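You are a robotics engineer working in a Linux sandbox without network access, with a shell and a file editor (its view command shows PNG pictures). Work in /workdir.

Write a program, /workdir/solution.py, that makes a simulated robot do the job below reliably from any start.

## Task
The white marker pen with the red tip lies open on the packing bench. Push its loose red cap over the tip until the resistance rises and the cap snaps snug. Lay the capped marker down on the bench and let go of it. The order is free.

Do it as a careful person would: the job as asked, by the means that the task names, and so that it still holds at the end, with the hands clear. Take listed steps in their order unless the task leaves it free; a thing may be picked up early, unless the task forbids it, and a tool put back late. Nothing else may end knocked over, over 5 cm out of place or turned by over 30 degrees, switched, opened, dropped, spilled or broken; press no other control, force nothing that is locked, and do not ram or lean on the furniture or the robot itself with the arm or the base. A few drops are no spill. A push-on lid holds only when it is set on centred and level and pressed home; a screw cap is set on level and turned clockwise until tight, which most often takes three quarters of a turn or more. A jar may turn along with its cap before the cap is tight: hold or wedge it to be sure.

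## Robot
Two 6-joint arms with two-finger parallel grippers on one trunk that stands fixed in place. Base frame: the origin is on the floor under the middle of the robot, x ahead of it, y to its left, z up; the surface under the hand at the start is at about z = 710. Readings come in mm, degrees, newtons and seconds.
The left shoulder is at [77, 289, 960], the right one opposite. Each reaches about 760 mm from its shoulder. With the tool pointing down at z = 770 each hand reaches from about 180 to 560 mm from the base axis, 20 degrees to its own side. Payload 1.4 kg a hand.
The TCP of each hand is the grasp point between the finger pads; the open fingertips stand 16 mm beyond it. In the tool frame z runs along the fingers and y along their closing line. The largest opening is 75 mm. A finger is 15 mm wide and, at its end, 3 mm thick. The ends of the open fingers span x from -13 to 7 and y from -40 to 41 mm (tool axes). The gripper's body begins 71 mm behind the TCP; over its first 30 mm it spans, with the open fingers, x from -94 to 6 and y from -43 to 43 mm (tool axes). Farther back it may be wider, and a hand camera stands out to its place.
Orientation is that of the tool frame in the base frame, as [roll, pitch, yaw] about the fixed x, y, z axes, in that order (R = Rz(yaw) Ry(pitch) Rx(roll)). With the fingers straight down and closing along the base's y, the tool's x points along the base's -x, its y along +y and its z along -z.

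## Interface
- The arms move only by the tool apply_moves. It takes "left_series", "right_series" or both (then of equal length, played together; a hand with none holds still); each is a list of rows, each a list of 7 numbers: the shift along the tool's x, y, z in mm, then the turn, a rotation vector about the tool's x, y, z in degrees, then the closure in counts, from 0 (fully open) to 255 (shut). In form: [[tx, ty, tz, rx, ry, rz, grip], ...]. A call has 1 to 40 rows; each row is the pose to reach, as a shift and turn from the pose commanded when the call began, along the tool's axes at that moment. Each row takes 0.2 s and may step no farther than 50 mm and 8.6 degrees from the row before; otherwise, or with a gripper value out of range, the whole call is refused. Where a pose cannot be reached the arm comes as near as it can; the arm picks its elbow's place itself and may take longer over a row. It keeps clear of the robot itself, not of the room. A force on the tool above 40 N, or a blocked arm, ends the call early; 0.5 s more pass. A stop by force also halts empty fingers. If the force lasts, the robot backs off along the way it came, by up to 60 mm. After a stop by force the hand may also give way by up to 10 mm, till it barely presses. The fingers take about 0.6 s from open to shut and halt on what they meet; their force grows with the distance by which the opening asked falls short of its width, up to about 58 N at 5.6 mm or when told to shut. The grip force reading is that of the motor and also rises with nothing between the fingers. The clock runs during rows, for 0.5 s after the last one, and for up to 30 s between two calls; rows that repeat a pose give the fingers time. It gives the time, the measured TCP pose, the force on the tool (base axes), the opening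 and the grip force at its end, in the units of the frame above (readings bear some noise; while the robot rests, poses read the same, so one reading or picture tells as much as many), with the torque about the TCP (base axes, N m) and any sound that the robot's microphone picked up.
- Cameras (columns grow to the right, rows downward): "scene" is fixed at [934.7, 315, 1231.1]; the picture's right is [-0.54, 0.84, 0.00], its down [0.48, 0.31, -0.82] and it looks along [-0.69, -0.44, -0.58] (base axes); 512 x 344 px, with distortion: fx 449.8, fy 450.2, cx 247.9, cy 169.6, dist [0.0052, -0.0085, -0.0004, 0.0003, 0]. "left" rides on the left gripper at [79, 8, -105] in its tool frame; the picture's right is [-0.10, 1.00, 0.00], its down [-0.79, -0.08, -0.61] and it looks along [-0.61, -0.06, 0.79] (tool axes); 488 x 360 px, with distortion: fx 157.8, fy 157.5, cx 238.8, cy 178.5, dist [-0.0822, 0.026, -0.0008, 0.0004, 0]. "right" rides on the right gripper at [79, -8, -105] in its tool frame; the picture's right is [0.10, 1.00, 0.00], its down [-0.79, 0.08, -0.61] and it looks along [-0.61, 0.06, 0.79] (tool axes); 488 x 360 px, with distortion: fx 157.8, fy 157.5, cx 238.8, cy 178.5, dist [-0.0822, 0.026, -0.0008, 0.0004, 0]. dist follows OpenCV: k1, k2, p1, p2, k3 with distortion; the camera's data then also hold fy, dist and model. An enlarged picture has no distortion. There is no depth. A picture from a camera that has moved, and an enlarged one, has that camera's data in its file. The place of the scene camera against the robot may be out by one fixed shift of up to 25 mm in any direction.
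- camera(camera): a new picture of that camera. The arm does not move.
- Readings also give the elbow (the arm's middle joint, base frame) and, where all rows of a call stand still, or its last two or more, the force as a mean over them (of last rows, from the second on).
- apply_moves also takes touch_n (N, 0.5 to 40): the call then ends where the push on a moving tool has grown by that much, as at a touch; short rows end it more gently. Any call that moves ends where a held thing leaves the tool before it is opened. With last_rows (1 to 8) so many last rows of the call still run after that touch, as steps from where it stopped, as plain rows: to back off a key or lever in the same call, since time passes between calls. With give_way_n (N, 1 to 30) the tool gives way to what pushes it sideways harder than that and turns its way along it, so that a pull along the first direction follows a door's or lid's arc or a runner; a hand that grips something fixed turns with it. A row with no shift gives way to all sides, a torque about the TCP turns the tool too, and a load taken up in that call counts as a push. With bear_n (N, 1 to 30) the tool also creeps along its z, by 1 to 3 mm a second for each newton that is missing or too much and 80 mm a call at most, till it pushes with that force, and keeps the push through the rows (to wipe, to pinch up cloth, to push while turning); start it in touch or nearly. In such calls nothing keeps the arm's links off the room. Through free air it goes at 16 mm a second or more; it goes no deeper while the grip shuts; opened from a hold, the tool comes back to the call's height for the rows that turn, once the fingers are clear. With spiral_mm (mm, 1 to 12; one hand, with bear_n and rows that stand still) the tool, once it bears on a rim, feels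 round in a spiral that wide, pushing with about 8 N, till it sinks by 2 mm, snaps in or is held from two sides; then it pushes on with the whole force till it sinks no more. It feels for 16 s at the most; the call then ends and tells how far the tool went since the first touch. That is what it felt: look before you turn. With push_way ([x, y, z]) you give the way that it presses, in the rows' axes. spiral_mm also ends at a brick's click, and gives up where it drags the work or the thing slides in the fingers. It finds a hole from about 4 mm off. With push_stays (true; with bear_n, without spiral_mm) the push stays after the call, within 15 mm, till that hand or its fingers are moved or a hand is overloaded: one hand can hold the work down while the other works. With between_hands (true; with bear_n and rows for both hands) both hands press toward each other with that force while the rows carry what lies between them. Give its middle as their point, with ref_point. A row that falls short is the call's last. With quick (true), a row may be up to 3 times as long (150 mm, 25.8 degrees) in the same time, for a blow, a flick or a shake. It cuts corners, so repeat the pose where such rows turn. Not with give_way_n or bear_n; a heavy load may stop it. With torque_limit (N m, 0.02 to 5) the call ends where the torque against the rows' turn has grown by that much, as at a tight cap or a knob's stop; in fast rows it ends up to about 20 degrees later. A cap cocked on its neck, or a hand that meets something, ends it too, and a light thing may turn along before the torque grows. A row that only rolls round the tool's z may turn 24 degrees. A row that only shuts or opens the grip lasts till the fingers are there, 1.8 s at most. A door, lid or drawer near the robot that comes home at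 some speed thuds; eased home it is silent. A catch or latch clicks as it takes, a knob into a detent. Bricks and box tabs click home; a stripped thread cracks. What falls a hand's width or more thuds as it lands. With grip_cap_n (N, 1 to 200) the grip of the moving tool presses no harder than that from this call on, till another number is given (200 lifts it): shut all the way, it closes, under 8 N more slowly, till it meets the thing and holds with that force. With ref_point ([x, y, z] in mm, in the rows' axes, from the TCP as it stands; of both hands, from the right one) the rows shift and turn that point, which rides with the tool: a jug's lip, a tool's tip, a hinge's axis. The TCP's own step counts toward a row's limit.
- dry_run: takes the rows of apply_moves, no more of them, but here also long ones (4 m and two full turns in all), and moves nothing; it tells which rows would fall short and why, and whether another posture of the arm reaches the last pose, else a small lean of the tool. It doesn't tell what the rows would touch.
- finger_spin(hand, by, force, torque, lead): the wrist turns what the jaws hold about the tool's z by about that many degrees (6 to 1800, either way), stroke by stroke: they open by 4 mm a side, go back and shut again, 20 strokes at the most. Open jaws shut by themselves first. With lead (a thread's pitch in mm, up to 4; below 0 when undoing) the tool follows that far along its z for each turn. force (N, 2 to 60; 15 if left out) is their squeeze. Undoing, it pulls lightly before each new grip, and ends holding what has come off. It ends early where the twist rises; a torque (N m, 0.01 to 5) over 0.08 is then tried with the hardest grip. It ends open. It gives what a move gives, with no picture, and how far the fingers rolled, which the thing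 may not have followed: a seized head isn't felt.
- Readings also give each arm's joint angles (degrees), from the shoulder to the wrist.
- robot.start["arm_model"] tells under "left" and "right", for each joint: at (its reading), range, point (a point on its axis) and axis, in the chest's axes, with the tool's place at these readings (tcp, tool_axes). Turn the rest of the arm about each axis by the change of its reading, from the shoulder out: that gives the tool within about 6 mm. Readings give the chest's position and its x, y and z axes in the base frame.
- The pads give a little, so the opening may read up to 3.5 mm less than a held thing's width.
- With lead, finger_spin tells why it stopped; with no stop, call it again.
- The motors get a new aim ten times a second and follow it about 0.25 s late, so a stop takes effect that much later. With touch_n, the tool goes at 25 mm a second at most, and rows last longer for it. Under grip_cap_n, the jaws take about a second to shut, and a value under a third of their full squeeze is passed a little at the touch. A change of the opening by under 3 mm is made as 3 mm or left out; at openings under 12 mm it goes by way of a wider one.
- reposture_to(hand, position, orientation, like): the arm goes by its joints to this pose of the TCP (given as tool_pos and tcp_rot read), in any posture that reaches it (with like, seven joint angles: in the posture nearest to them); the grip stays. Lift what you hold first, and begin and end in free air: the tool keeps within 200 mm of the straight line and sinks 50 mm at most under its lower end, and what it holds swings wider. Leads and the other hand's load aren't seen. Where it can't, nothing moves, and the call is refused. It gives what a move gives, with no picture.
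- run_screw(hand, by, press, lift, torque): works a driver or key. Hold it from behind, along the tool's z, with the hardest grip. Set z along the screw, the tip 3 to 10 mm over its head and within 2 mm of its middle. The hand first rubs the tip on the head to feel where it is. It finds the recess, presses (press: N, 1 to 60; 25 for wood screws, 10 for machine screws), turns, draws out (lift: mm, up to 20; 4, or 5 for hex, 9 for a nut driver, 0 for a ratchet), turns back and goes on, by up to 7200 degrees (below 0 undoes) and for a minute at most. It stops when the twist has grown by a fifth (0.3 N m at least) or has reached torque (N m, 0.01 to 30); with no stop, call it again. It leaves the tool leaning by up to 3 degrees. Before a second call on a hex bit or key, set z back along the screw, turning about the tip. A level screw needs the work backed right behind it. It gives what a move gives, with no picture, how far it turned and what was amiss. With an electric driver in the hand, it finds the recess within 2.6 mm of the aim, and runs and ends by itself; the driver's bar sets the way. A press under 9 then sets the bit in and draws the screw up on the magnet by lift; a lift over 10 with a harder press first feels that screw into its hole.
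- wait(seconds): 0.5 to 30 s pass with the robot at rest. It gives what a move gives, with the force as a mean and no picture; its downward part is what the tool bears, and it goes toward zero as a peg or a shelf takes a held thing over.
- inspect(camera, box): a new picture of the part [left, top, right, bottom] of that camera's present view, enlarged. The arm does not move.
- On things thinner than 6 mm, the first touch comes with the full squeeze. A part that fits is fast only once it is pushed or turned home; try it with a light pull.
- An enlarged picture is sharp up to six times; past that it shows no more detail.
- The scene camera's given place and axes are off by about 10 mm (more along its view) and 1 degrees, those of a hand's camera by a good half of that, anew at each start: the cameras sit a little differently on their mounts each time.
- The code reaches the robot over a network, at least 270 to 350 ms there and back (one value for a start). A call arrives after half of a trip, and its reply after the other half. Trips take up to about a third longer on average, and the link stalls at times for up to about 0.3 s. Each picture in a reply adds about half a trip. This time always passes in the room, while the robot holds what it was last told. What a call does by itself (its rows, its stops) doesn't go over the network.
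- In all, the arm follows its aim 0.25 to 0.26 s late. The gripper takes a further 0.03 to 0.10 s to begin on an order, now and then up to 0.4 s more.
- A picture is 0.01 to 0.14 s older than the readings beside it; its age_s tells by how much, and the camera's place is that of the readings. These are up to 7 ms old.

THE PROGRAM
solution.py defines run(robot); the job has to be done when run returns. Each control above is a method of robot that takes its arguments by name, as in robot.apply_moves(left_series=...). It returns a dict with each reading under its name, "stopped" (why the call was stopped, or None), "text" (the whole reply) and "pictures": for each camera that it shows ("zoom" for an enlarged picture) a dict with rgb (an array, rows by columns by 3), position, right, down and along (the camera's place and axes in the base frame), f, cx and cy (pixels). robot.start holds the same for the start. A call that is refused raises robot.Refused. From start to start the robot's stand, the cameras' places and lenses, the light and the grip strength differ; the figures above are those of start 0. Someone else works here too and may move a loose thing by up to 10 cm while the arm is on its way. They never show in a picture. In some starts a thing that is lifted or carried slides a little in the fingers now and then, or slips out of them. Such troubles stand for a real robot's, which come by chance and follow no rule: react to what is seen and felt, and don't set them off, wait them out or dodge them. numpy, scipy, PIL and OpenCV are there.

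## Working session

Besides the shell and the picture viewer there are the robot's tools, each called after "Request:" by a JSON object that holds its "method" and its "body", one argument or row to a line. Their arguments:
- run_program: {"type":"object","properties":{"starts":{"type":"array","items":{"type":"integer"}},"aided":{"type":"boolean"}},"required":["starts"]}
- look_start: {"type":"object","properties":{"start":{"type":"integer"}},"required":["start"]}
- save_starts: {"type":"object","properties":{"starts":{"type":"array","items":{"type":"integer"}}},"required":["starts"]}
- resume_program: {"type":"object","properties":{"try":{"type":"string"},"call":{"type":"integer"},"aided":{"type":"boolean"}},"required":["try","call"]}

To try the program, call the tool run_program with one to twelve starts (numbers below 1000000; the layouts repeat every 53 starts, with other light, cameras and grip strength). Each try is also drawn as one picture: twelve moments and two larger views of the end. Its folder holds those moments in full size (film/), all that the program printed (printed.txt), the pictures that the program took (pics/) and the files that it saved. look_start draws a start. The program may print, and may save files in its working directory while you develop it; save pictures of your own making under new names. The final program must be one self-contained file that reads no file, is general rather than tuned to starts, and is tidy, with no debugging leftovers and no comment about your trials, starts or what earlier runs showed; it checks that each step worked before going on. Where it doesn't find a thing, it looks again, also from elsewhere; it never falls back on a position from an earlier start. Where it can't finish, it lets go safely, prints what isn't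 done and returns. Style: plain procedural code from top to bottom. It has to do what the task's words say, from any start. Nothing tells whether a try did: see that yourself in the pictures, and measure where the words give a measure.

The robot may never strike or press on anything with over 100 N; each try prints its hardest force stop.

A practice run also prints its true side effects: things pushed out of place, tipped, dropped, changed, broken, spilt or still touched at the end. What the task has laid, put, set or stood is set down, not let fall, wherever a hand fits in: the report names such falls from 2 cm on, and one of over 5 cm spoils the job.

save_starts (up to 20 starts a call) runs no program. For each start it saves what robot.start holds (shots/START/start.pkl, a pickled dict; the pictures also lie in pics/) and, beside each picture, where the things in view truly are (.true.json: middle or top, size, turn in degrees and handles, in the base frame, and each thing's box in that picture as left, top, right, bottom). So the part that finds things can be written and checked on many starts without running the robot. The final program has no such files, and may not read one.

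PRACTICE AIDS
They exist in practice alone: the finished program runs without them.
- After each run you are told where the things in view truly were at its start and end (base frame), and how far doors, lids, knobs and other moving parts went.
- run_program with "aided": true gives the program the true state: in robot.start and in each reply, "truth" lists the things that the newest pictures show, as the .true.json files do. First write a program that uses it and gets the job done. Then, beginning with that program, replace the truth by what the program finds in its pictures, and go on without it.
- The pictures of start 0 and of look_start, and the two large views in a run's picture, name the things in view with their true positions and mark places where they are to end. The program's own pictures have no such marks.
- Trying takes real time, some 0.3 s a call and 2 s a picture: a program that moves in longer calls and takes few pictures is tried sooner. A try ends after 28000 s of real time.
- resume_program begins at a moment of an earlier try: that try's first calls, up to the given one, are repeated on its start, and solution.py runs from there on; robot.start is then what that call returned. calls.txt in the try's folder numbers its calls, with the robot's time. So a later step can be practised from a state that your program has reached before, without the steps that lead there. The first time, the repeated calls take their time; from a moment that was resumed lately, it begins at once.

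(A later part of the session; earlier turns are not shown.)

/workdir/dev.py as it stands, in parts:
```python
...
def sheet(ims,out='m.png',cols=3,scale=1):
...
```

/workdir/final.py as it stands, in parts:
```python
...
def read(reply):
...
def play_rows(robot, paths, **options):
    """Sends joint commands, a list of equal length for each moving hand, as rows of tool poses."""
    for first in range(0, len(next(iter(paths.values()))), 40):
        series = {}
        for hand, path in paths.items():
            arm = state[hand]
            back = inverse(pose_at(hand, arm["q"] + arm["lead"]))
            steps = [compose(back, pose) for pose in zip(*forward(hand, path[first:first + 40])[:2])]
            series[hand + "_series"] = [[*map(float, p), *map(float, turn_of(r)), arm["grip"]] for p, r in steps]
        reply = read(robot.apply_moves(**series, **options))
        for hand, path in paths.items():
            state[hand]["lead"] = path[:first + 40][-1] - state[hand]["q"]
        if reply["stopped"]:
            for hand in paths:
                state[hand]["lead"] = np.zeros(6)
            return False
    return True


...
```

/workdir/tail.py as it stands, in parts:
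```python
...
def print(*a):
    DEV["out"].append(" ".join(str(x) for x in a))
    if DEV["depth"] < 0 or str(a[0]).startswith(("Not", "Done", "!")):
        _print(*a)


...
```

```bash
cd /workdir && cat src/f_pick.py src/h_run.py
```

```text
# ---------------------------------------------------------------- picking up and putting down

HOLDER = {"pen": "left", "capped pen": "left", "cap": "right"}
SIDE = {"left": 1, "right": -1}
SQUEEZE = {"pen": 200, "capped pen": 200, "cap": 40}
GRIP_AT = {"pen": 48.0, "capped pen": 55.0, "cap": 14.0}
HOME = np.array([25.0, 50.0, 90.0, 0.0, 90.0, 0.0])
LEAST_ELBOW_BEND = 36.0
EASY_REACH = np.array([420.0, 0.0, BENCH_Z])

# Ways to grip a lying thing: turn of the hand from the thing's heading, lean, and cost.
PEN_WAYS = ((0, 46, 0), (0, 38, 1), (0, 30, 4), (0, 12, 25), (180, -25, 15), (180, -5, 30))
CAP_WAYS = ((180, -25, 0), (180, -12, 2), (180, 0, 5), (180, 12, 9), (0, 8, 14), (0, 0, 16))
ANY_WAY = tuple((about, lean, 0) for about in (0, 180) for lean in (46, 30, 12, -10))
WAYS = {"pen": PEN_WAYS, "capped pen": ANY_WAY, "cap": CAP_WAYS}


def posture(hand, pose):
    return solve_joints(hand, [pose], HOME, 40)[0][0]


def above(pose, rise):
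    return pose[0] + rise * UP, pose[1]


def drawn_in(pose, distance):
    return pose[0] + distance * unit((EASY_REACH - pose[0]) * [1, 1, 0]), pose[1]


def park(robot, hand, other_q=None):
    """Takes the hand aside. With a load it stays low over the bench, unless the other arm needs that room."""
    rotation = tool_rotation(-20 * SIDE[hand], 20)
    low, high = (posture(hand, (np.array([x, y * SIDE[hand], BENCH_Z + z]), rotation))
                 for x, y, z in ((390, 140, 70), (300, 270, 220)))
    other_q = state[OTHER[hand]]["q"] if other_q is None else other_q
    q, clearance = (low, 35) if state[hand]["holds"] and room_between(hand, low, other_q).min() > 15 else (high, 70)
    return np.abs(q - state[hand]["q"]).max() < 4 or travel(robot, hand, q, clearance)


def opening_for(rotation, pose):
    return float(np.clip(20 + 65 * abs(rotation[:, 1] @ pose[1][:, 2]), 54, FULL_OPENING))


def standing_grasps(pose):
    """Tool poses that would grip the standing cap near its top, each with a cost."""
    level = turn(turn_onto(-UP, pose[1][:, 2]))
    options = []
    for azimuth, lean in itertools.product(range(-40, 121, 10), (15, 22, 30, 38)):
        rotation = level @ tool_rotation(azimuth, lean)
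        on_clip = abs(rotation[:, 1] @ pose[1][:, 0])
        cost = ((lean - 22) / 8) ** 2 + ((azimuth - 35) / 40) ** 2 + 6 * max(0, on_clip - 0.5)
        options.append(((along(pose, GRIP_AT["cap"]) - rotation @ [-3, 0, 0], rotation), cost))
    return options


def lying_grasps(name, pose, ways):
    """Tool poses that would grip a lying thing, each with a cost. It turns into line as the fingers shut."""
    axis = pose[1][:, 2]
    level = turn(turn_onto(unit(axis * [1, 1, 0]), axis))
    forwards = np.degrees(np.arctan2(axis[1], axis[0]))
    skews = range(-30, 31, 10) if name == "cap" else range(-55, 56, 5)
    options = []
    for (about, lean, cost), skew, roll in itertools.product(ways, skews, (-12, -6, 0, 6, 12)):
        rotation = level @ tool_rotation(forwards + about + skew, lean, roll)
        sink = PEN_RADIUS - 0.35 * opening_for(rotation, pose) * abs(np.sin(np.radians(roll)))
        point = along(pose, GRIP_AT[name] + 5 * (name == "cap")) - sink * level @ UP
        fingertip = [np.clip(lean / 3, -5, 5.5), 0, 16]
        options.append(((point - rotation @ fingertip, rotation), cost + (skew / 15) ** 2 + (roll / 6) ** 2))
    return options


def best_grasp(hand, name, pose, ways, like=None):
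    """The best reachable grasp, close to an earlier choice if one is given; None if there is none."""
    poses, costs = zip(*(standing_grasps(pose) if stands(pose) else lying_grasps(name, pose, ways)))
    if like is not None:
        turns = np.linalg.norm(turn_of(np.array([rotation for _, rotation in poses]) @ like[1].T), axis=1)
        costs = np.array(costs) + (turns / 5) ** 2 + 1e4 * (turns > 30)
    q, miss = solve_joints(hand, poses, HOME, 40)
    margin = joint_margin(hand, q)
    costs = costs + (np.maximum(0, 42 - margin) / 9) ** 2 + 1e4 * ((miss > 1) | (margin < 8))
    return poses[costs.argmin()] if costs.min() < 1e4 else None


def find(robot, name, hand):
    """Looks for a thing with every camera, then again with the free hand over other parts of the bench."""
    for camera in ("scene", *HANDS):
        pose = sight(robot, camera, name)
        if pose is not None:
            return pose
    for x, y in ((380, 60), (520, 60), (280, 40), (300, 270)):
        travel(robot, hand, posture(hand, (np.array([x, y * SIDE[hand], BENCH_Z + 200]), tool_rotation(0, 25))))
        for camera in (hand, "scene"):
            pose = sight(robot, camera, name)
            if pose is not None:
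                return pose
    return None


def look_closer(robot, hand, name, pose, ways):
    """Hovers over the thing, or as near as the hand gets, and measures it from there. Gives its pose or None."""
    for _ in range(4):
        nearest = (best_grasp(hand, name, drawn_in(pose, distance), ways) for distance in range(0, 300, 40))
        grasp = next((grasp for grasp in nearest if grasp is not None), None)
        if grasp is None:
            break
        hover = above((along(grasp, -40), grasp[1]), 65)
        postures = solve_joints(hand, [drawn_in(hover, distance) for distance in range(0, 150, 15)], HOME, 40)[0]
        q = postures[np.argmax(postures[:, 2] > LEAST_ELBOW_BEND)]
        park(robot, OTHER[hand], np.array([q, posture(hand, grasp)]))
        state[hand]["grip"] = closure(opening_for(grasp[1], pose))
        travel(robot, hand, q)
        expected, pose = pose, sight(robot, hand, name)
        if pose is None or (np.linalg.norm((middle_of(name, pose) - middle_of(name, expected))[:2]) < 55
                            and pose[1][:, 2] @ expected[1][:, 2] > 0.8):
            break
    return pose


def descend(robot, hand, name, pose, grasp, ways):
    """Comes down around the thing, measuring it on the way. Gives its last pose or None."""
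    for rise in (55, 25) + (0,) * stands(pose):
        state[hand]["grip"] = closure(opening_for(grasp[1], pose))
        pose = track(robot, hand, name, pose) if reach(robot, hand, above(grasp, rise), 4.0, 2) else None
        grasp = pose and best_grasp(hand, name, pose, ways, grasp)
        if grasp is None:
            return None
    return pose if reach(robot, hand, grasp, 2.5, 2, 8) else None


def gripping(hand):
    """Whether the fingers are shut on something as thick as the marker; if not, the hand holds nothing."""
    if not 13 < state[hand]["width"] < 23:
        state[hand]["holds"] = {}
    return 13 < state[hand]["width"] < 23


def pick_up(robot, hand, name, ways):
    """Finds a thing, grips it and lifts it. Tells how that ended: "held", "missed" or "out of reach"."""
    arm = state[hand]
    pose = find(robot, name, hand)
    pose = pose and look_closer(robot, hand, name, pose, ways)
    if pose is None:
        return "missed"
    grasp = best_grasp(hand, name, pose, ways)
    if grasp is None:
        return "out of reach"
    pose = descend(robot, hand, name, pose, grasp, ways)
    if pose is None:
        return "missed"
    set_grip(robot, hand, 0, SQUEEZE[name], 8)
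    if gripping(hand):
        position, rotation = compose(inverse(arm["pose"]), pose)
        axis = unit(rotation[:, 2] * [1, 0, 1])
        between_fingers = (position + GRIP_AT[name] * rotation[:, 2]) * [1, 0, 1]
        arm["holds"] = {name: (between_fingers - GRIP_AT[name] * axis, frame_along(axis, rotation[:, 0]))}
        arm["set down at"] = arm["pose"]
        reach(robot, hand, above(arm["pose"], 30), 10)
    if gripping(hand):
        return "held"
    release(robot, hand)
    return "missed"


def release(robot, hand):
    """Opens the fingers and lifts the hand clear."""
    set_grip(robot, hand, 42, rows=5)
    state[hand]["holds"] = {}
    reach(robot, hand, above(state[hand]["pose"], 70), 20)


def set_down(robot, hand):
    """Lowers what the hand holds onto the bench, lets go and parks. Tells whether it was held to the end."""
    arm = state[hand]
    travel(robot, hand, posture(hand, above(arm["set down at"], 22)), 20)
    if gripping(hand):
        reach(robot, hand, above(arm["set down at"], 1), 3.0, 3, 5)
    laid = gripping(hand) and arm["pose"][0][2] < arm["set down at"][0][2] + 12
    release(robot, hand)
    park(robot, hand)
    return laid


def empty_hands(robot):
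    """Sets down whatever is held and parks both hands."""
    for hand in ("right", "left"):
        gripping(hand)
        park(robot, hand)
    for hand in HANDS:
        if gripping(hand):
            set_down(robot, hand)


def fetch(robot, name):
    """Gets a thing into its hand. One that lies out of reach is only brought closer, by whichever hand can."""
    outcome = pick_up(robot, HOLDER[name], name, WAYS[name])
    if outcome == "held":
        return
    park(robot, HOLDER[name])
    if outcome == "out of reach":
        empty_hands(robot)
        for hand in ("right", "left"):
            if pick_up(robot, hand, name, ANY_WAY) == "held":
                state[hand]["set down at"] = drawn_in(state[hand]["set down at"], 75)
                set_down(robot, hand)
                return
            park(robot, hand)


# ---------------------------------------------------------------- the job

def take_both(robot):
    """Gets the cap into the right hand and the pen into the left. Tells whether both are held."""
    if not gripping("right"):
        empty_hands(robot)
        fetch(robot, "cap")
    if gripping("right") and not gripping("left"):
        park(robot, "right")
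        if gripping("right"):
            fetch(robot, "pen")
    return both_held()


def lay_down(robot):
    """Lays the capped marker on the bench; one that has slipped away is picked up again for that."""
    park(robot, "right")
    if not gripping("left"):
        park(robot, "left")
        fetch(robot, "capped pen")
    return gripping("left") and set_down(robot, "left")


def run(robot):
    set_up(robot)
    for hand in HANDS:
        if not calibrate(robot, hand):
            park(robot, hand)
            calibrate(robot, hand)
    capped, failed_joins = False, 0
    for _ in range(ATTEMPTS):
        try:
            if not capped and take_both(robot):
                capped = join(robot)
                failed_joins += not capped
                if not capped and failed_joins % 2 == 0:
                    empty_hands(robot)   # the next attempt starts from fresh grips
            if capped and lay_down(robot) and find(robot, "capped pen", "left") is not None:
                print("Done: the marker is capped and lies on the bench.")
                return
            if capped and not gripping("left") and sight(robot, "scene", "capped pen") is None:
                capped = sight(robot, "scene", "pen") is None
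        except robot.Refused as refusal:
            print("A move was refused:", refusal)
    empty_hands(robot)
    print("Not done:", "the capped marker isn't seen on the bench." if capped else "the cap isn't on the marker.")
```

```bash
cd /workdir && cat src/g_join.py
```

```text
# ---------------------------------------------------------------- putting the cap on

PAIR_SPREADS = {"pen": (6, 2.5, 0.1), "cap": (3, 2, 5)}
MARK = {"pen": SHOULDER + 8, "cap": CAP_LENGTH}   # the place along each that pictures pin down best


def held(name):
    arm = state[HOLDER[name]]
    return compose(arm["pose"], arm["holds"][name])


def both_held():
    return all([gripping(hand) for hand in HANDS])


def joint_torques(hand, q, point, direction):
    """Torques (N m) with which the joints push at the point with 1 N."""
    tcp, _, jacobian, _ = forward(hand, q)
    wrench = np.c_[np.tile(direction, (len(tcp), 1)), np.cross(point - tcp, direction)]
    return np.einsum("nij,ni->nj", jacobian, wrench) / 1000


def join_postures(name, point, direction):
    """Joint angles, and their costs, that hold the thing's joining end at the point, rolled in every way."""
    hand = HOLDER[name]
    to_tool = inverse(state[hand]["holds"][name])
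    origin = point - direction * (SHOULDER if name == "pen" else CAP_LENGTH)
    poses = [compose((origin, frame_along(direction) @ turn([0, 0, roll])), to_tool) for roll in range(0, 360, 12)]
    q, miss = solve_joints(hand, poses, HOME, 30)
    margin, clearance = joint_margin(hand, q), height(hand, q)
    lever = np.linalg.norm(joint_torques(hand, q, point, direction)[:, 3:], axis=1)
    cost = (lever / 0.1) ** 2 + 1e4 * (miss > 1)
    if name == "cap":
        drawn_back = solve_joints(hand, [(p - 100 * direction, r) for p, r in poses], HOME, 30)[0]
        margin = np.minimum(margin, joint_margin(hand, drawn_back) + 10)
        clearance = np.minimum(clearance, height(hand, drawn_back)) - 15
        camera_side = unit(np.cross(direction, [rotation[:, 0] for _, rotation in poses]))
        scene_side = unit(np.cross(direction, state["scene"]["pose"][0] - point))
        cost += 1 - np.array([rotation[2, 0] for _, rotation in poses]) + (camera_side @ scene_side) ** 4
    return q, cost + (np.maximum(0, 40 - margin) / 12) ** 2 + (np.maximum(0, 45 - clearance) / 8) ** 2


def plan_join():
    """Joint angles of both arms with the cap home: clear of everything, easy on the wrists and well in view."""
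    best = 1e4, None
    for x, rise, azimuth, elevation in itertools.product((410, 470), (100, 130), (-110, -90, -70, -50), (-15, 0, 15)):
        point, axis = np.array([x, 20, BENCH_Z + rise]), heading(azimuth, elevation)
        (q_left, left_cost), (q_right, right_cost) = join_postures("pen", point, axis), join_postures("cap", point, -axis)
        crowding = np.maximum(0, 25 - room_between("left", q_left, q_right, False)) / 4
        cost = left_cost[:, None] + right_cost + crowding ** 2 + rise / 20
        i, j = np.unravel_index(cost.argmin(), cost.shape)
        if cost[i, j] < best[0]:
            best = cost[i, j], {"left": q_left[i], "right": q_right[j]}
    return best[1]


def backed_off(q, gap):
    """Joint angles of the right arm with the cap drawn back along its axis."""
    position, rotation = pose_at("right", q)
    axis = rotation @ state["right"]["holds"]["cap"][1][:, 2]
    return solve_joints("right", [(position - gap * axis, rotation)], q)[0][0]


def held_pair():
    return {name: held(name) for name in ("pen", "cap")}


def search_pair(view, things, tilts):
    """Finds cap and pen in a view even if they are far from where they are expected."""
    starts = [things] + [slide_onto_red(view, things, names) for names in (["pen", "cap"], ["cap"])]
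    things = best_fit(view, starts, PAIR_SPREADS, 16.0)
    starts = [dict(things, cap=(along(things["cap"], -back), things["cap"][1])) for back in (0, 7, 14)]
    things = best_fit(view, starts, {"cap": PAIR_SPREADS["cap"]}, 16.0)
    pens = [nudge(things["pen"], 0, tilt, along(things["pen"], GRIP_AT["pen"])) for tilt in tilts]
    starts = [things] + [slide_onto_red(view, dict(things, pen=pen), ["pen"]) for pen in pens]
    return best_fit(view, starts, {"pen": PAIR_SPREADS["pen"]}, 16.0)


def fit_pair(view, things):
    """Pen and cap as one view shows them: true across the picture, less so in depth."""
    things = with_clip(view, fit(view, things, PAIR_SPREADS, 14.0, 9), (3, 2, 20))
    return polish(view, things, PAIR_SPREADS)


def tied(view, seen, things, name):
    """The camera's position, shifted across its line of sight so that it sees the thing where it is."""
    mark = along(seen[name], MARK[name])
    sight_line, offset = unit(mark - view["pose"][0]), along(things[name], MARK[name]) - mark
    return view["pose"][0] + offset - sight_line * (sight_line @ offset)


def triangulate(near, things, far, far_things):
    """Puts each thing's axis where two views agree, or gives None if both look from the same side."""
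    camera, agreed = tied(far, far_things, things, "cap"), {}
    for name, (position, rotation) in things.items():
        near_ray = along(things[name], MARK[name]) - near["pose"][0]
        normal = unit(np.cross(rotation[:, 2], near_ray))
        rays = [unit(along(far_things[name], MARK[name] - z) - far["pose"][0]) for z in (40, 0)]
        if abs(normal @ rays[1]) < 0.25:
            return None
        back, front = (camera + line * (normal @ (position - camera)) / (normal @ line) for line in rays)
        axis, across = unit(front - back), np.cross(normal, near_ray)
        slide = across @ (near["pose"][0] - front) / (across @ axis)
        agreed[name] = front + (slide / 2 - MARK[name]) * axis, frame_along(axis, rotation[:, 0])
    return agreed


def shows_pair(view, things, cap_share):
    return overlap(view, things, "pen", 1) > 0.55 and overlap(view, things, "cap") > cap_share


def locate_pair(near, far, things, search):
    """Pen and cap from the hand camera's view and, if that shows both too, the scene camera's."""
    tilts = np.outer((0, -18, 18), state["left"]["pose"][1][:, 1])
    things = fit_pair(near, search_pair(near, things, tilts[:1]) if search else things)
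    if not shows_pair(near, things, 0.5):
        return None
    far_things = None if search else fit_pair(far, things)
    if search or not shows_pair(far, far_things, 0.18):
        far_things = fit_pair(far, search_pair(far, things, tilts))
    agreed = triangulate(near, things, far, far_things) if shows_pair(far, far_things, 0.18) else None
    if agreed is None or np.linalg.norm(middle_of("pen", agreed["pen"]) - middle_of("pen", things["pen"])) > 55:
        return things
    state["scene"]["pose"] = tied(far, far_things, agreed, "pen"), far["pose"][1]
    return locate_pair(near, dict(far, pose=state["scene"]["pose"]), agreed, False) if search else agreed


def measure_pair(robot, search=False):
    """Measures pen and cap, and notes how they sit in the hands. Gives their poses or None."""
    things, margin = held_pair(), 28 if search else 16
    front = [along(things["pen"], 55), along(things["pen"], PEN_LENGTH), *ends({"cap": things["cap"]})]
    views = close_view(robot, "right", front, margin), close_view(robot, "scene", front, 2 * margin)
    things = locate_pair(*views, things, search)
    for name, pose in (things or {}).items():
        state[HOLDER[name]]["holds"][name] = compose(inverse(state[HOLDER[name]]["pose"]), pose)
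    return things


def closed_up(robot):
    """Whether the bright barrel shows right at the cap's mouth, with no red neck between them."""
    cap = held("cap")
    view = close_view(robot, "right", ends({"cap": cap}), 16)
    cap = fit(view, {"cap": cap}, {"cap": (1.0, 1.0, 5)}, 4.0, 6)["cap"]
    axis = cap[1][:, 2]
    facing = unit(np.cross(np.cross(axis, view["pose"][0] - cap[0]), axis))
    pixels = project(view, [along(cap, CAP_LENGTH + z) + CAP_RADIUS * facing for z in np.linspace(1, 9, 17)])
    bright = view["rgb"][..., 1] > np.median(view["rgb"][..., 1])
    return not sample(view["red"], pixels[:4]).all() and sample(view["white"] | bright, pixels).mean() > 0.3


def misfit(things):
    """Gap from the pen's shoulder to the cap's mouth, sideways miss at the tip, and angle between the two."""
    mouth = compose(inverse(things["pen"]), (along(things["cap"], CAP_LENGTH), things["cap"][1]))
    gap, axis = mouth[0][2] - SHOULDER, -mouth[1][:, 2]
    aside = mouth[0][:2] - axis[:2] * max(0.0, gap - (PEN_LENGTH - SHOULDER))
    return gap, np.linalg.norm(aside), np.linalg.norm(turn_onto(axis, UP))


def in_line(things, gap):
    """Pose of the right hand that puts the cap on the pen's axis at that gap."""
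    rotation = turn(turn_onto(things["cap"][1][:, 2], -things["pen"][1][:, 2])) @ things["cap"][1]
    cap = along(things["pen"], SHOULDER + gap + CAP_LENGTH), rotation
    return compose(cap, inverse(state["right"]["holds"]["cap"]))


def face_each_other(robot):
    """Brings pen and cap face to face, a little apart. Gives their measured poses or None."""
    plan = plan_join()
    if plan is None or not park(robot, "right"):
        return None
    for hand, q in (("left", plan["left"]), ("right", backed_off(plan["right"], 100))):
        if not both_held() or not travel(robot, hand, q, 30):
            return None
    move(robot, "right", [backed_off(plan["right"], 66)], 15)
    return measure_pair(robot, search=True) if both_held() else None


def next_gap(gap, aside, angle):
    """The gap to aim for: a step closer if the cap is well enough in line, else back in front of the tip."""
    if gap > 60 or aside > (9 if gap > 44 else 4.5) or angle > (6 if gap > 44 else 4.5):
        return 50
    return 37 if gap > 44 else 13 if gap > 26 else 8


def thread_on(robot, things):
    """Steers the cap over the tip until only a short stretch of the neck is left. Gives the poses or None."""
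    goal = last_gap = np.inf
    for _ in range(14):
        gap, aside, angle = misfit(things)
        if gap < 17 and aside < 5:
            return things
        caught = goal < 30 and gap > last_gap - 3
        goal, last_gap = 50 if caught else next_gap(gap, aside, angle), gap
        pose = in_line(things, goal)
        q, miss = solve_joints("right", [pose], state["right"]["q"])
        if miss[0] > 2 or height("right", q)[0] < 15 or room_between("right", q, state["left"]["q"], False) < 0:
            return None
        if not move(robot, "right", [q[0]], 8) or not both_held():
            return None
        things = measure_pair(robot) or (measure_pair(robot, search=True) if goal > 30 else None)
        if things is None:
            return None
    return None


def push_home(robot, things):
    """Presses the cap home and tries it with a light pull. Tells whether it holds.

    The joints are soft, so each is sent ahead by as much as the push will bend it back."""
    rest = {"left": state["left"]["q"], "right": joints_for("right", in_line(things, 0))}
    pushes = {"left": (along(held("pen"), SHOULDER), held("pen")[1][:, 2]),
              "right": (along(things["pen"], SHOULDER), -things["pen"][1][:, 2])}
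    bend = {hand: np.degrees(joint_torques(hand, rest[hand], *pushes[hand])[0] / STIFFNESS) for hand in HANDS}

    def push(force, rows):
        paths = {hand: np.linspace(state[hand]["q"] + state[hand]["lead"], rest[hand] + force * bend[hand], rows + 1)
                 for hand in HANDS}
        went = play_rows(robot, {hand: np.vstack([path[1:], path[-1]]) for hand, path in paths.items()})
        strayed = max(np.linalg.norm(state[hand]["pose"][0] - pose_at(hand, rest[hand])[0]) for hand in HANDS)
        return went and both_held() and strayed < 22

    for force in (7, 15, 22):
        if not push(force, 5):
            break
    fast = False
    if push(0, 10):
        gap = misfit(held_pair())[0]
        fast = push(-5, 4) and misfit(held_pair())[0] < gap + 8 and closed_up(robot)
    return push(0, 3) and fast


def join(robot):
    """Puts the cap on; the left hand then holds the capped pen and the right hand is clear."""
    things = face_each_other(robot)
    facing = things is not None
    for _ in range(3):
        things = things and thread_on(robot, things)
        if things is None:
            break
        if push_home(robot, things):
            set_grip(robot, "right", 42, rows=5)
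            state["right"]["holds"], state["left"]["holds"] = {}, {"capped pen": state["left"]["holds"]["pen"]}
            reach(robot, "right", (along(state["right"]["pose"], -60), state["right"]["pose"][1]), 20)
            return True
        things = measure_pair(robot) if both_held() else None
    if facing and gripping("right"):
        move(robot, "right", [backed_off(state["right"]["q"], 70)], 10)
    return False
```

```bash
cd /workdir && ls runs/ | tail -20; cat ov3.py; cat tc.sh; ls runs/016_start3; cat tail.py | head -120
```

```text
013_start23
013_start38
014_start20
014_start21
014_start24
014_start25
014_start26
014_start27
015_start1
015_start24
015_start28
015_start29
015_start3
015_start30
016_start1
016_start24
016_start3
016_start30
016_start36
016_start6
# python3 ov3.py cols run:n,n,n run:n,n : overlays of chosen calls (run may be a replay pkl)
import sys
exec(open('/workdir/dev.py').read())
ims=[]
for a in sys.argv[2:]:
    d,ns=a.split(':'); ns=[int(x) for x in ns.split(',')]
    L=pickle.load(open(d if d.endswith('pkl') else 'runs/'+d+'/log.pkl','rb'))
    for n,cam,v,things in L['draw']:
        if n in ns:
            im=draw(dict(v,edges=[]),things); cv2.putText(im,'%s %d %s'%(d.split('start')[1],n,cam),(5,20),0,.7,(0,255,255),2); ims.append(im)
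cols=int(sys.argv[1])
sheet(ims,cols=cols,scale=min(1,3/cols))
#!/bin/sh
# compact trace: tc.sh dir from to
awk -v a=$2 -v b=$3 '{ if (match($0,/\[[0-9]+ t/)) n=substr($0,RSTART+1,RLENGTH-3)+0; if (n>=a && n<=b) print }' $1/trace.txt | sed -e 's/array//g' -e 's/  */ /g' -e 's/measure_pair  *->/M/' -e 's/-> True//' -e 's/\[ /[/g' | cut -c1-${4:-200}
calls.txt
film
film.png
log.pkl
pics
printed.txt
solution.py
trace.txt


# ================================================================ development only
import pickle, time, traceback
np.set_printoptions(precision=1, suppress=True, linewidth=220)
DEV = {"log": [], "n": 0, "depth": 0, "t": 0.0, "views": [], "out": []}
_print = print


def print(*a):
    DEV["out"].append(" ".join(str(x) for x in a))
    if DEV["depth"] < 0 or str(a[0]).startswith(("Not", "Done", "!")):
        _print(*a)


def _draw(view, things):
    H, W = view["rgb"].shape[:2]
    im = (255 * (view["rgb"][:, :, ::-1] / 255.) ** (1 / 1.4)).astype(np.uint8).copy()
    px = np.stack(np.meshgrid(np.arange(W), np.arange(H)), -1).reshape(-1, 2).astype(float)
    if things:
        r, w = outline_distances(view, things, px)
        for d, col in ((r, (0, 255, 0)), (w, (255, 128, 0))):
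            m = (d.reshape(H, W) < 0).astype(np.uint8)
            im[(m - cv2.erode(m, np.ones((3, 3), np.uint8))) > 0] = col
    return im


class _Logged:
    def __init__(self, robot):
        self._r = robot
        self.start = robot.start
        self.Refused = robot.Refused

    def __getattr__(self, name):
        def call(**kw):
            r = getattr(self._r, name)(**kw)
            DEV["n"] += 1
            DEV["log"].append((DEV["n"], name, kw, dict(r)))
            if "t" in r:
                DEV["t"] = r["t"]
            if r.get("stopped"):
                print("! call", DEV["n"], "STOPPED", r["stopped"])
            if "sound" in r["text"].lower() or "click" in r["text"].lower() or "thud" in r["text"].lower():
                print("  call", DEV["n"], "SOUND", [l for l in r["text"].split("\n") if "ound" in l or "click" in l or "thud" in l], [k for k in r if "ound" in k or "hear" in k])
            for t in r.get("truth", []):
                if "marker" in t["name"]:
                    DEV[t["name"][-3:]] = t
            return r
        return call


def _fmt(x):
    if isinstance(x, tuple) and len(x) == 2 and getattr(x[1], "shape", 0) == (3, 3):
        z = x[1][:, 2]
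        return "<%s az%.1f el%.1f>" % (x[0], np.degrees(np.arctan2(z[1], z[0])), np.degrees(np.arcsin(np.clip(z[2], -1, 1))))
    if isinstance(x, dict) and "pen" in x:
        return " ".join(_fmt(v).split("] ")[-1][:-1] for v in x.values())
    if isinstance(x, dict):
        return "{" + ", ".join("%s: %s" % (k, _fmt(v)) for k, v in x.items()) + "}"
    if isinstance(x, _Logged):
        return ""
    if isinstance(x, float):
        return "%.1f" % x
    if isinstance(x, (tuple, list)):
        return "(" + " ".join(_fmt(v) for v in x) + ")"
    return str(x)


def _trace(name, after=None):
    if name not in globals():
        return
    f = globals()[name]

    def g(*a, **k):
        DEV["depth"] += 1
        first = len(DEV["views"])
        try:
            r = f(*a, **k)
        finally:
            DEV["depth"] -= 1
        extra = after(a, r, DEV["views"][first:]) if after else ""
        print("%s[%d t%.0f] %s %s -> %s %s" % ("  " * DEV["depth"], DEV["n"], DEV["t"], name,
              " ".join(_fmt(x) for x in a if isinstance(x, (str, int, float))), _fmt(r), extra))
        return r
    globals()[name] = g


_close_view = close_view


def close_view(robot, camera, points, margin):
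    v = _close_view(robot, camera, points, margin)
    DEV["views"].append((DEV["n"], camera, v))
    return v


def _truth():
    s = ""
    for k in ("pen", "cap"):
        if k in DEV:
            s += " | %s %s y%s t%s" % (k, DEV[k]["centre"], DEV[k]["yaw"], DEV[k]["tilt"])
    return s


def _gap():
    return " TRUEGAP %.1f" % (np.linalg.norm(np.array(DEV["pen"]["centre"]) - DEV["cap"]["centre"]) - 52.5) if "pen" in DEV and "cap" in DEV else ""


def _seen(a, r, views):
    if not views:
        return ""
    n, camera, v = views[-1]
    things = None if r is None else {a[2]: r}
    DEV.setdefault("draw", []).append((n, camera, v, things))
    return (" ov %.2f sup %.0f/%d" % (overlap(v, things, a[2]), support(v, things), len(v["edges"][0][0])) if things else "") + _truth()


_fit_pair, _play_rows = fit_pair, play_rows
```

```bash
cd /workdir && ./tc.sh runs/016_start3 30 70 230; python3 ov3.py 4 016_start3:37,38,40,41,43,44,46,47
```

```text
 [30 t53] track left pen -> <[653.5 34.5 730.8] az-90.0 el1.4> ov 0.97 sup 119/163 | pen [651.0, -10.0, 719.0] y180.0 t90 | cap [391.0, -138.0, 785.0] y172.0 t4
 [31 t56] reach left 2.5 2 8  q [25.2 78. 43.5 13. 72.1 -31.9] F [-2. 1.3 2.4] w 54.0 err [0.7 -0.4 2.2] [0. 0.1 0. ]
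 [32 t58] set_grip left 0 200 8 -> None q [25.4 78.1 44. 12.3 71.8 -31.7] F [-4.1 1.9 2.1] w 16.3
 [33 t60] reach left 10  q [25.3 74.9 44.7 15.6 72.2 -31.6] F [-2.8 0.8 -0.9] w 16.3 err [-1.9 2.9 -7.7] [0.6 0.7 0.4]
[33 t60] pick_up left pen -> held 
 [33 t60] plan_join -> {left: [17.4 35.2 114.6 5.5 34.6 -33.7], right: [19.3 52.3 92.2 26.3 36.2 81.8]} 
 [34 t68] travel left 30  q [17.5 35.1 115.1 3.8 34.5 -33.8] F [1.8 -1.2 -0.8] w 16.3
 [35 t74] travel right 30  q [6.9 55.3 78.7 54.2 36.1 60.5] F [3.6 0.5 0. ] w 17.0
 [38 t76] M az-71.8 el13.5 az109.3 el-16.6 ov 0.90 0.81 ov 0.91 0.00 MISFIT (73.9 12.2 3.3) 1view inhand [2.4 2.2 -1.2] -48 [-6.1 -0.1 -4.5] 20 F [5.3 -1.7 -2.4] TRUEGAP 77.4
 [41 t83] M az-72.1 el11.1 az108.4 el-12.4 ov 0.93 0.85 ov 0.27 0.38 MISFIT (50.0 3.9 1.4) 1view inhand [3.2 2.5 -1.4] -45 [-7.1 -0.1 -3.1] 21 F [3.1 -0.5 -2.5] TRUEGAP 53.7
 [44 t88] M az-72.1 el9.5 az107.9 el-10.9 ov 0.91 0.84 ov 0.08 0.44 MISFIT (37.7 3.0 1.4) 1view inhand [4.2 2.2 -1.5] -44 [-7.3 0.1 -2.7] 21 F [0.8 -0.8 0.7] TRUEGAP 40.4
 [47 t96] M az-70.8 el7.7 az107.0 el-8.9 ov 0.93 0.84 ov 0.11 0.40 MISFIT (29.2 5.3 2.5) 1view inhand [8.3 4. -3.4] -43 [-7.7 -0. -2.2] 22 F [1.5 -3.7 3.3] TRUEGAP 29.2
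 [50 t103] M az-70.1 el6.3 az110.8 el-7.2 ov 0.91 0.85 ov 0.44 0.38 MISFIT (37.6 8.9 1.2) 1view inhand [4.3 5.7 -3.4] -42 [-8.4 0.1 -1.4] 23 F [-5.2 0.8 1.5] TRUEGAP 37.2
 [53 t108] M az-70.4 el5.0 az109.5 el-6.2 ov 0.97 0.85 ov 0.14 0.42 MISFIT (49.0 2.6 1.2) 1view inhand [4.2 6.9 -3.3] -41 [-8.4 -0.1 -1.4] 23 F [-4.1 0.6 1.8] TRUEGAP 48.5
 [56 t114] M az-69.8 el4.0 az109.6 el-5.3 ov 0.99 0.85 ov 0.11 0.47 MISFIT (40.7 2.4 1.4) 1view inhand [6.3 5. -4.7] -40 [-8.3 0.1 -1.5] 22 F [1. -1.2 1.1] TRUEGAP 39.1
 [59 t120] M az-69.2 el3.7 az110.0 el-3.5 ov 0.94 0.85 ov 0.04 0.31 MISFIT (15.2 0.8 0.8) 1view inhand [8.8 5.2 -5.5] -40 [-8.6 0.1 -1.3] 23 F [-2.2 -0.8 -0.6] TRUEGAP 12.3
 [59 t120] thread_on -> az-69.2 el3.7 az110.0 el-3.5 
push [([-3.7, 6.8, -0.7]), ([-0.9, -8.7, 1.1])] gap 0.7
push [([-4.8, 14.4, 1.7]), ([6. , -13.9, 0.4])] gap -3.5
push [([-6.7, 18.8, -2.4]), ([7.4, -20. , 1. ])] gap -6.1
push [([0.7, 1.3, -0.4]), ([-3.2, -2.1, 0.3])] gap 2.9
push [([-0.8, -1.6, 1.1]), ([-4.2, 0.8, 1.7])] gap 7.9
 [65 t134] closed_up  TRUEGAP -0.2
push [([-2.4, 1. , -0.4]), ([0.9, -1.4, -0.6])] gap 3.0
 [66 t137] push_home  
 [67 t139] set_grip right 42 -> None q [20. 59.4 87.8 21. 26. 85. ] F [-3. -0.6 0.9] w 42.0
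 [68 t141] reach right 20  q [13.3 58.9 81.2 43.4 25.6 67.9] F [-2.5 1.1 -2.3] w 42.0 err [-1.2 1.6 -1.5] [-0.1 -0. 0.7]
[68 t141] join  
[69 t148] travel right 70  q [6.1 -15.3 128.9 46.2 85.1 -12.5] F [2.6 1.6 -0.2] w 42.0
 [70 t152] travel left 20  q [25.6 75.5 43.8 14.6 71.3 -31.5] F [-13.6 8.8 2.4] w 16.3
```

View /workdir/m.png

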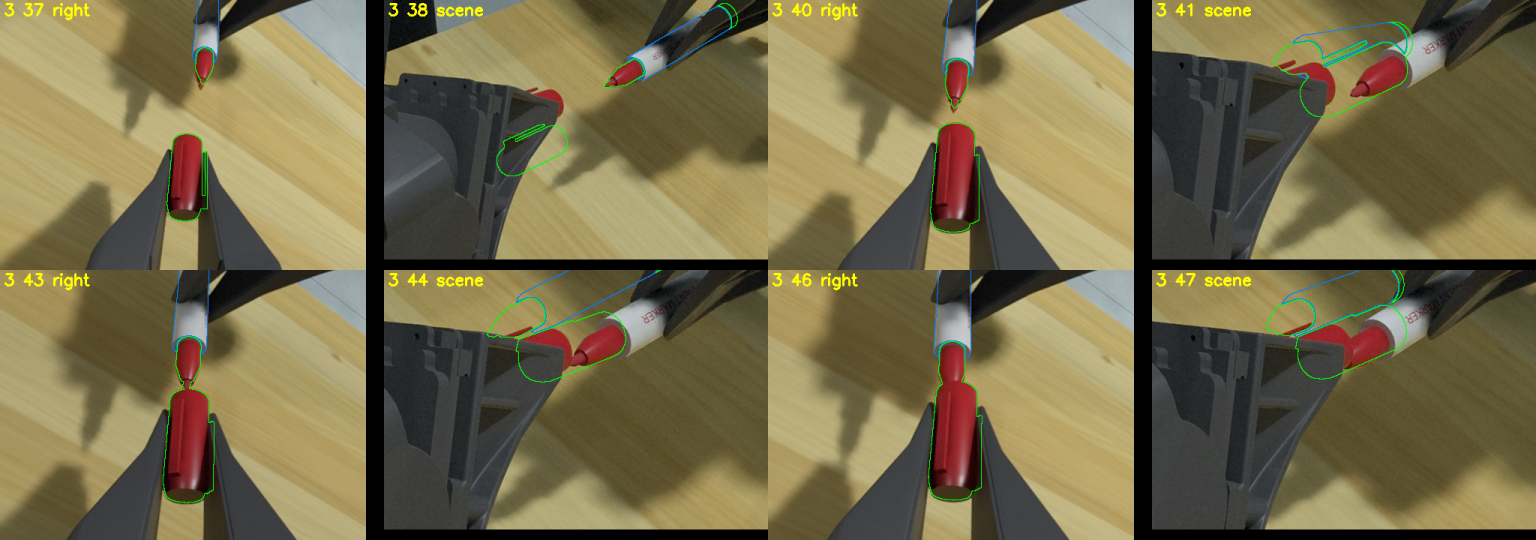

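```bash
cd /workdir && tail -14 runs/016_start6/trace.txt | cut -c1-220; ls runs/016_start6/pics | tail -14; cat dev.py | head -60; cat replay.py
```

```text
  [59 t135] reach left 3.0 3 5 -> True q [ 24.3  77.6  46.2   9.6  69.1 -33.9] F [-11.9   5.4   3.2] w 16.5 err [ 1.3 -0.3  0.1] [-0.2 -0.1  0.2]
  [60 t137] set_grip left 42 -> None q [ 24.3  77.6  46.2   9.5  69.1 -33.7] F [-3.   1.5  1.6] w 42.5
  [61 t140] reach left 20 -> True q [ 24.3  69.6  46.6  16.5  68.7 -33.8] F [ 4.5 -2.1 -1.5] w 42.5 err [ 0.3 -1.1 -1. ] [-0.5 -0.4 -0.3]
  [62 t147] travel left 70 -> True q [  5.5 -14.3 127.   48.   85.  -13.7] F [-0.3  0.1 -0.8] w 42.5
[62 t147] set_down left -> True 
[64 t147] sight scene capped pen -> None  | pen [658.0, -10.0, 719.0] y-155.0 t90 | cap [680.0, -58.0, 719.0] y-155.0 t90
[66 t147] sight left capped pen -> None  | pen [658.0, -10.0, 719.0] y-155.0 t90 | cap [680.0, -58.0, 719.0] y-155.0 t90
[67 t147] sight right capped pen -> None 
[68 t154] travel left -> True q [ 39.7  19.5  98.7  42.5 105.2  36.7] F [-2.2  2.9 -0.9] w 42.5
[71 t154] sight left capped pen -> None  | pen [658.0, -10.0, 719.0] y-155.0 t90 | cap [680.0, -58.0, 719.0] y-155.0 t90
[73 t154] sight scene capped pen -> None  | pen [658.0, -10.0, 719.0] y-155.0 t90 | cap [680.0, -58.0, 719.0] y-155.0 t90
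[74 t161] travel left -> True q [ 29.2  46.4  55.6  55.8 102.1  26.8] F [-4.1  2.1 -0.6] w 42.5
[76 t161] sight left capped pen -> <[648.8  40.9 726.7] az-62.4 el3.3>  ov 0.98 sup 156/181 | pen [658.0, -10.0, 719.0] y-155.0 t90 | cap [680.0, -58.0, 719.0] y-155.0 t90
Done: the marker is capped and lies on the bench.
089_left.json
089_left.png
090_zoom.json
090_zoom.png
092_zoom.json
092_zoom.png
093_scene.json
093_scene.png
094_zoom.json
094_zoom.png
096_left.json
096_left.png
097_zoom.json
097_zoom.png
import pickle, json, glob, os, time
exec(''.join(open(f).read() for f in sorted(glob.glob('/workdir/src/*.py'))))
np.set_printoptions(precision=2,suppress=True,linewidth=200)
def basepose(c):
    return np.array(c['position']), Rotation.from_matrix(np.array([c['right'],c['down'],c['along']]).T).as_matrix()
def draw(view,things,gain=1.4):
    H,W=view['rgb'].shape[:2]
    im=(255*(view['rgb'][:,:,::-1]/255.)**(1/gain)).astype(np.uint8).copy()
    px=np.stack(np.meshgrid(np.arange(W),np.arange(H)),-1).reshape(-1,2).astype(float)
    if things:
        r,w=outline_distances(view,things,px)
        for d,col in ((r,(0,255,0)),(w,(255,128,0))):
            m=(d.reshape(H,W)<0).astype(np.uint8)
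            im[(m-cv2.erode(m,np.ones((3,3),np.uint8)))>0]=col
    for pts,_ in view['edges']:
        for p in pts: im[int(round(p[1])),int(round(p[0]))]=(255,0,255)
    return im
def sheet(ims,out='m.png',cols=3,scale=1):
    o=[]
    for a in ims:
        c=np.zeros((360,512,3),np.uint8); c[:a.shape[0],:a.shape[1]]=a[:360,:512]; o.append(c)
    while len(o)%cols: o.append(np.zeros_like(o[0]))
    m=np.vstack([np.hstack(o[i:i+cols]) for i in range(0,len(o),cols)])
    if scale!=1: m=cv2.resize(m,None,fx=scale,fy=scale,interpolation=cv2.INTER_AREA if scale<1 else cv2.INTER_NEAREST)
    cv2.imwrite('/workdir/'+out,m)
# python3 replay.py rundir : replays logged replies through the present src + tail (open loop); prints the pair measurements
import sys,pickle,glob,os
src=''.join(open(f).read() for f in sorted(glob.glob('/workdir/src/*.py')))+open('/workdir/tail.py').read()
exec(src)
class Diverged(BaseException): pass
class Fake:
    class Refused(Exception): pass
    def __init__(s,L): s.L=L['log']; s.start=L['start']; s.i=0
    def __getattr__(s,name):
        def call(**kw):
            if s.i>=len(s.L) or s.L[s.i][1]!=name or s.L[s.i][2].get('camera')!=kw.get('camera'): raise Diverged()
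            s.i+=1
            return s.L[s.i-1][3]
        return call
def main(d):
    L=pickle.load(open(d+'/log.pkl','rb'))
    sol=open(d+'/solution.py').read()
    if 'FAULTS = ' in sol: exec(sol[sol.index('FAULTS = '):].replace('_run2 = run','_run2 = lambda r: _run(_Logged(r))'),globals())
    else: globals()['run']=lambda r:_run(_Logged(r))
    f=Fake(L)
    try: run(f)
    except Diverged: DEV['out'].append('diverged at %d of %d'%(f.i,len(f.L)))
    pickle.dump({'draw':DEV.get('draw',[])},open('/tmp/replay_%s.pkl'%os.path.basename(d),'wb'))
    import re
    _print('==',d)
    for l in DEV['out']:
        if any(k in l for k in (sys.argv[2] if len(sys.argv)>2 else 'measure_pair|diverged|TRI').split('|')):
            _print(re.sub(' +',' ',l.replace('measure_pair','M')).split(' F [')[0][:230], l.split('TRUEGAP')[1] if 'TRUEGAP' in l else '')
main(sys.argv[1])
```

```bash
cd /workdir && cat > /tmp/f6.py <<'E'
exec(open('/workdir/dev.py').read())
L=pickle.load(open('runs/016_start6/log.pkl','rb'))
ims=[]
for n,name,kw,r in L['log']:
    if n in (63,64,69,70,71,72,73,76):
        for k,p in r.get('pictures',{}).items():
            print(n,name,kw if name!='apply_moves' else '',k)
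            im=p['rgb'][:,:,::-1].copy(); cv2.putText(im,'%d %s'%(n,k),(5,20),0,.7,(0,255,255),2); ims.append(im)
sheet(ims,cols=4,scale=.75)
E
python3 /tmp/f6.py
```

```text
63 camera {'camera': 'scene'} scene
64 inspect {'camera': 'scene', 'box': [242, 240, 396, 344]} zoom
69 camera {'camera': 'left'} left
70 inspect {'camera': 'left', 'box': [179, 150, 261, 210]} zoom
71 inspect {'camera': 'left', 'box': [189, 146, 271, 206]} zoom
72 camera {'camera': 'scene'} scene
73 inspect {'camera': 'scene', 'box': [241, 240, 396, 344]} zoom
76 inspect {'camera': 'left', 'box': [172, 113, 253, 173]} zoom
```

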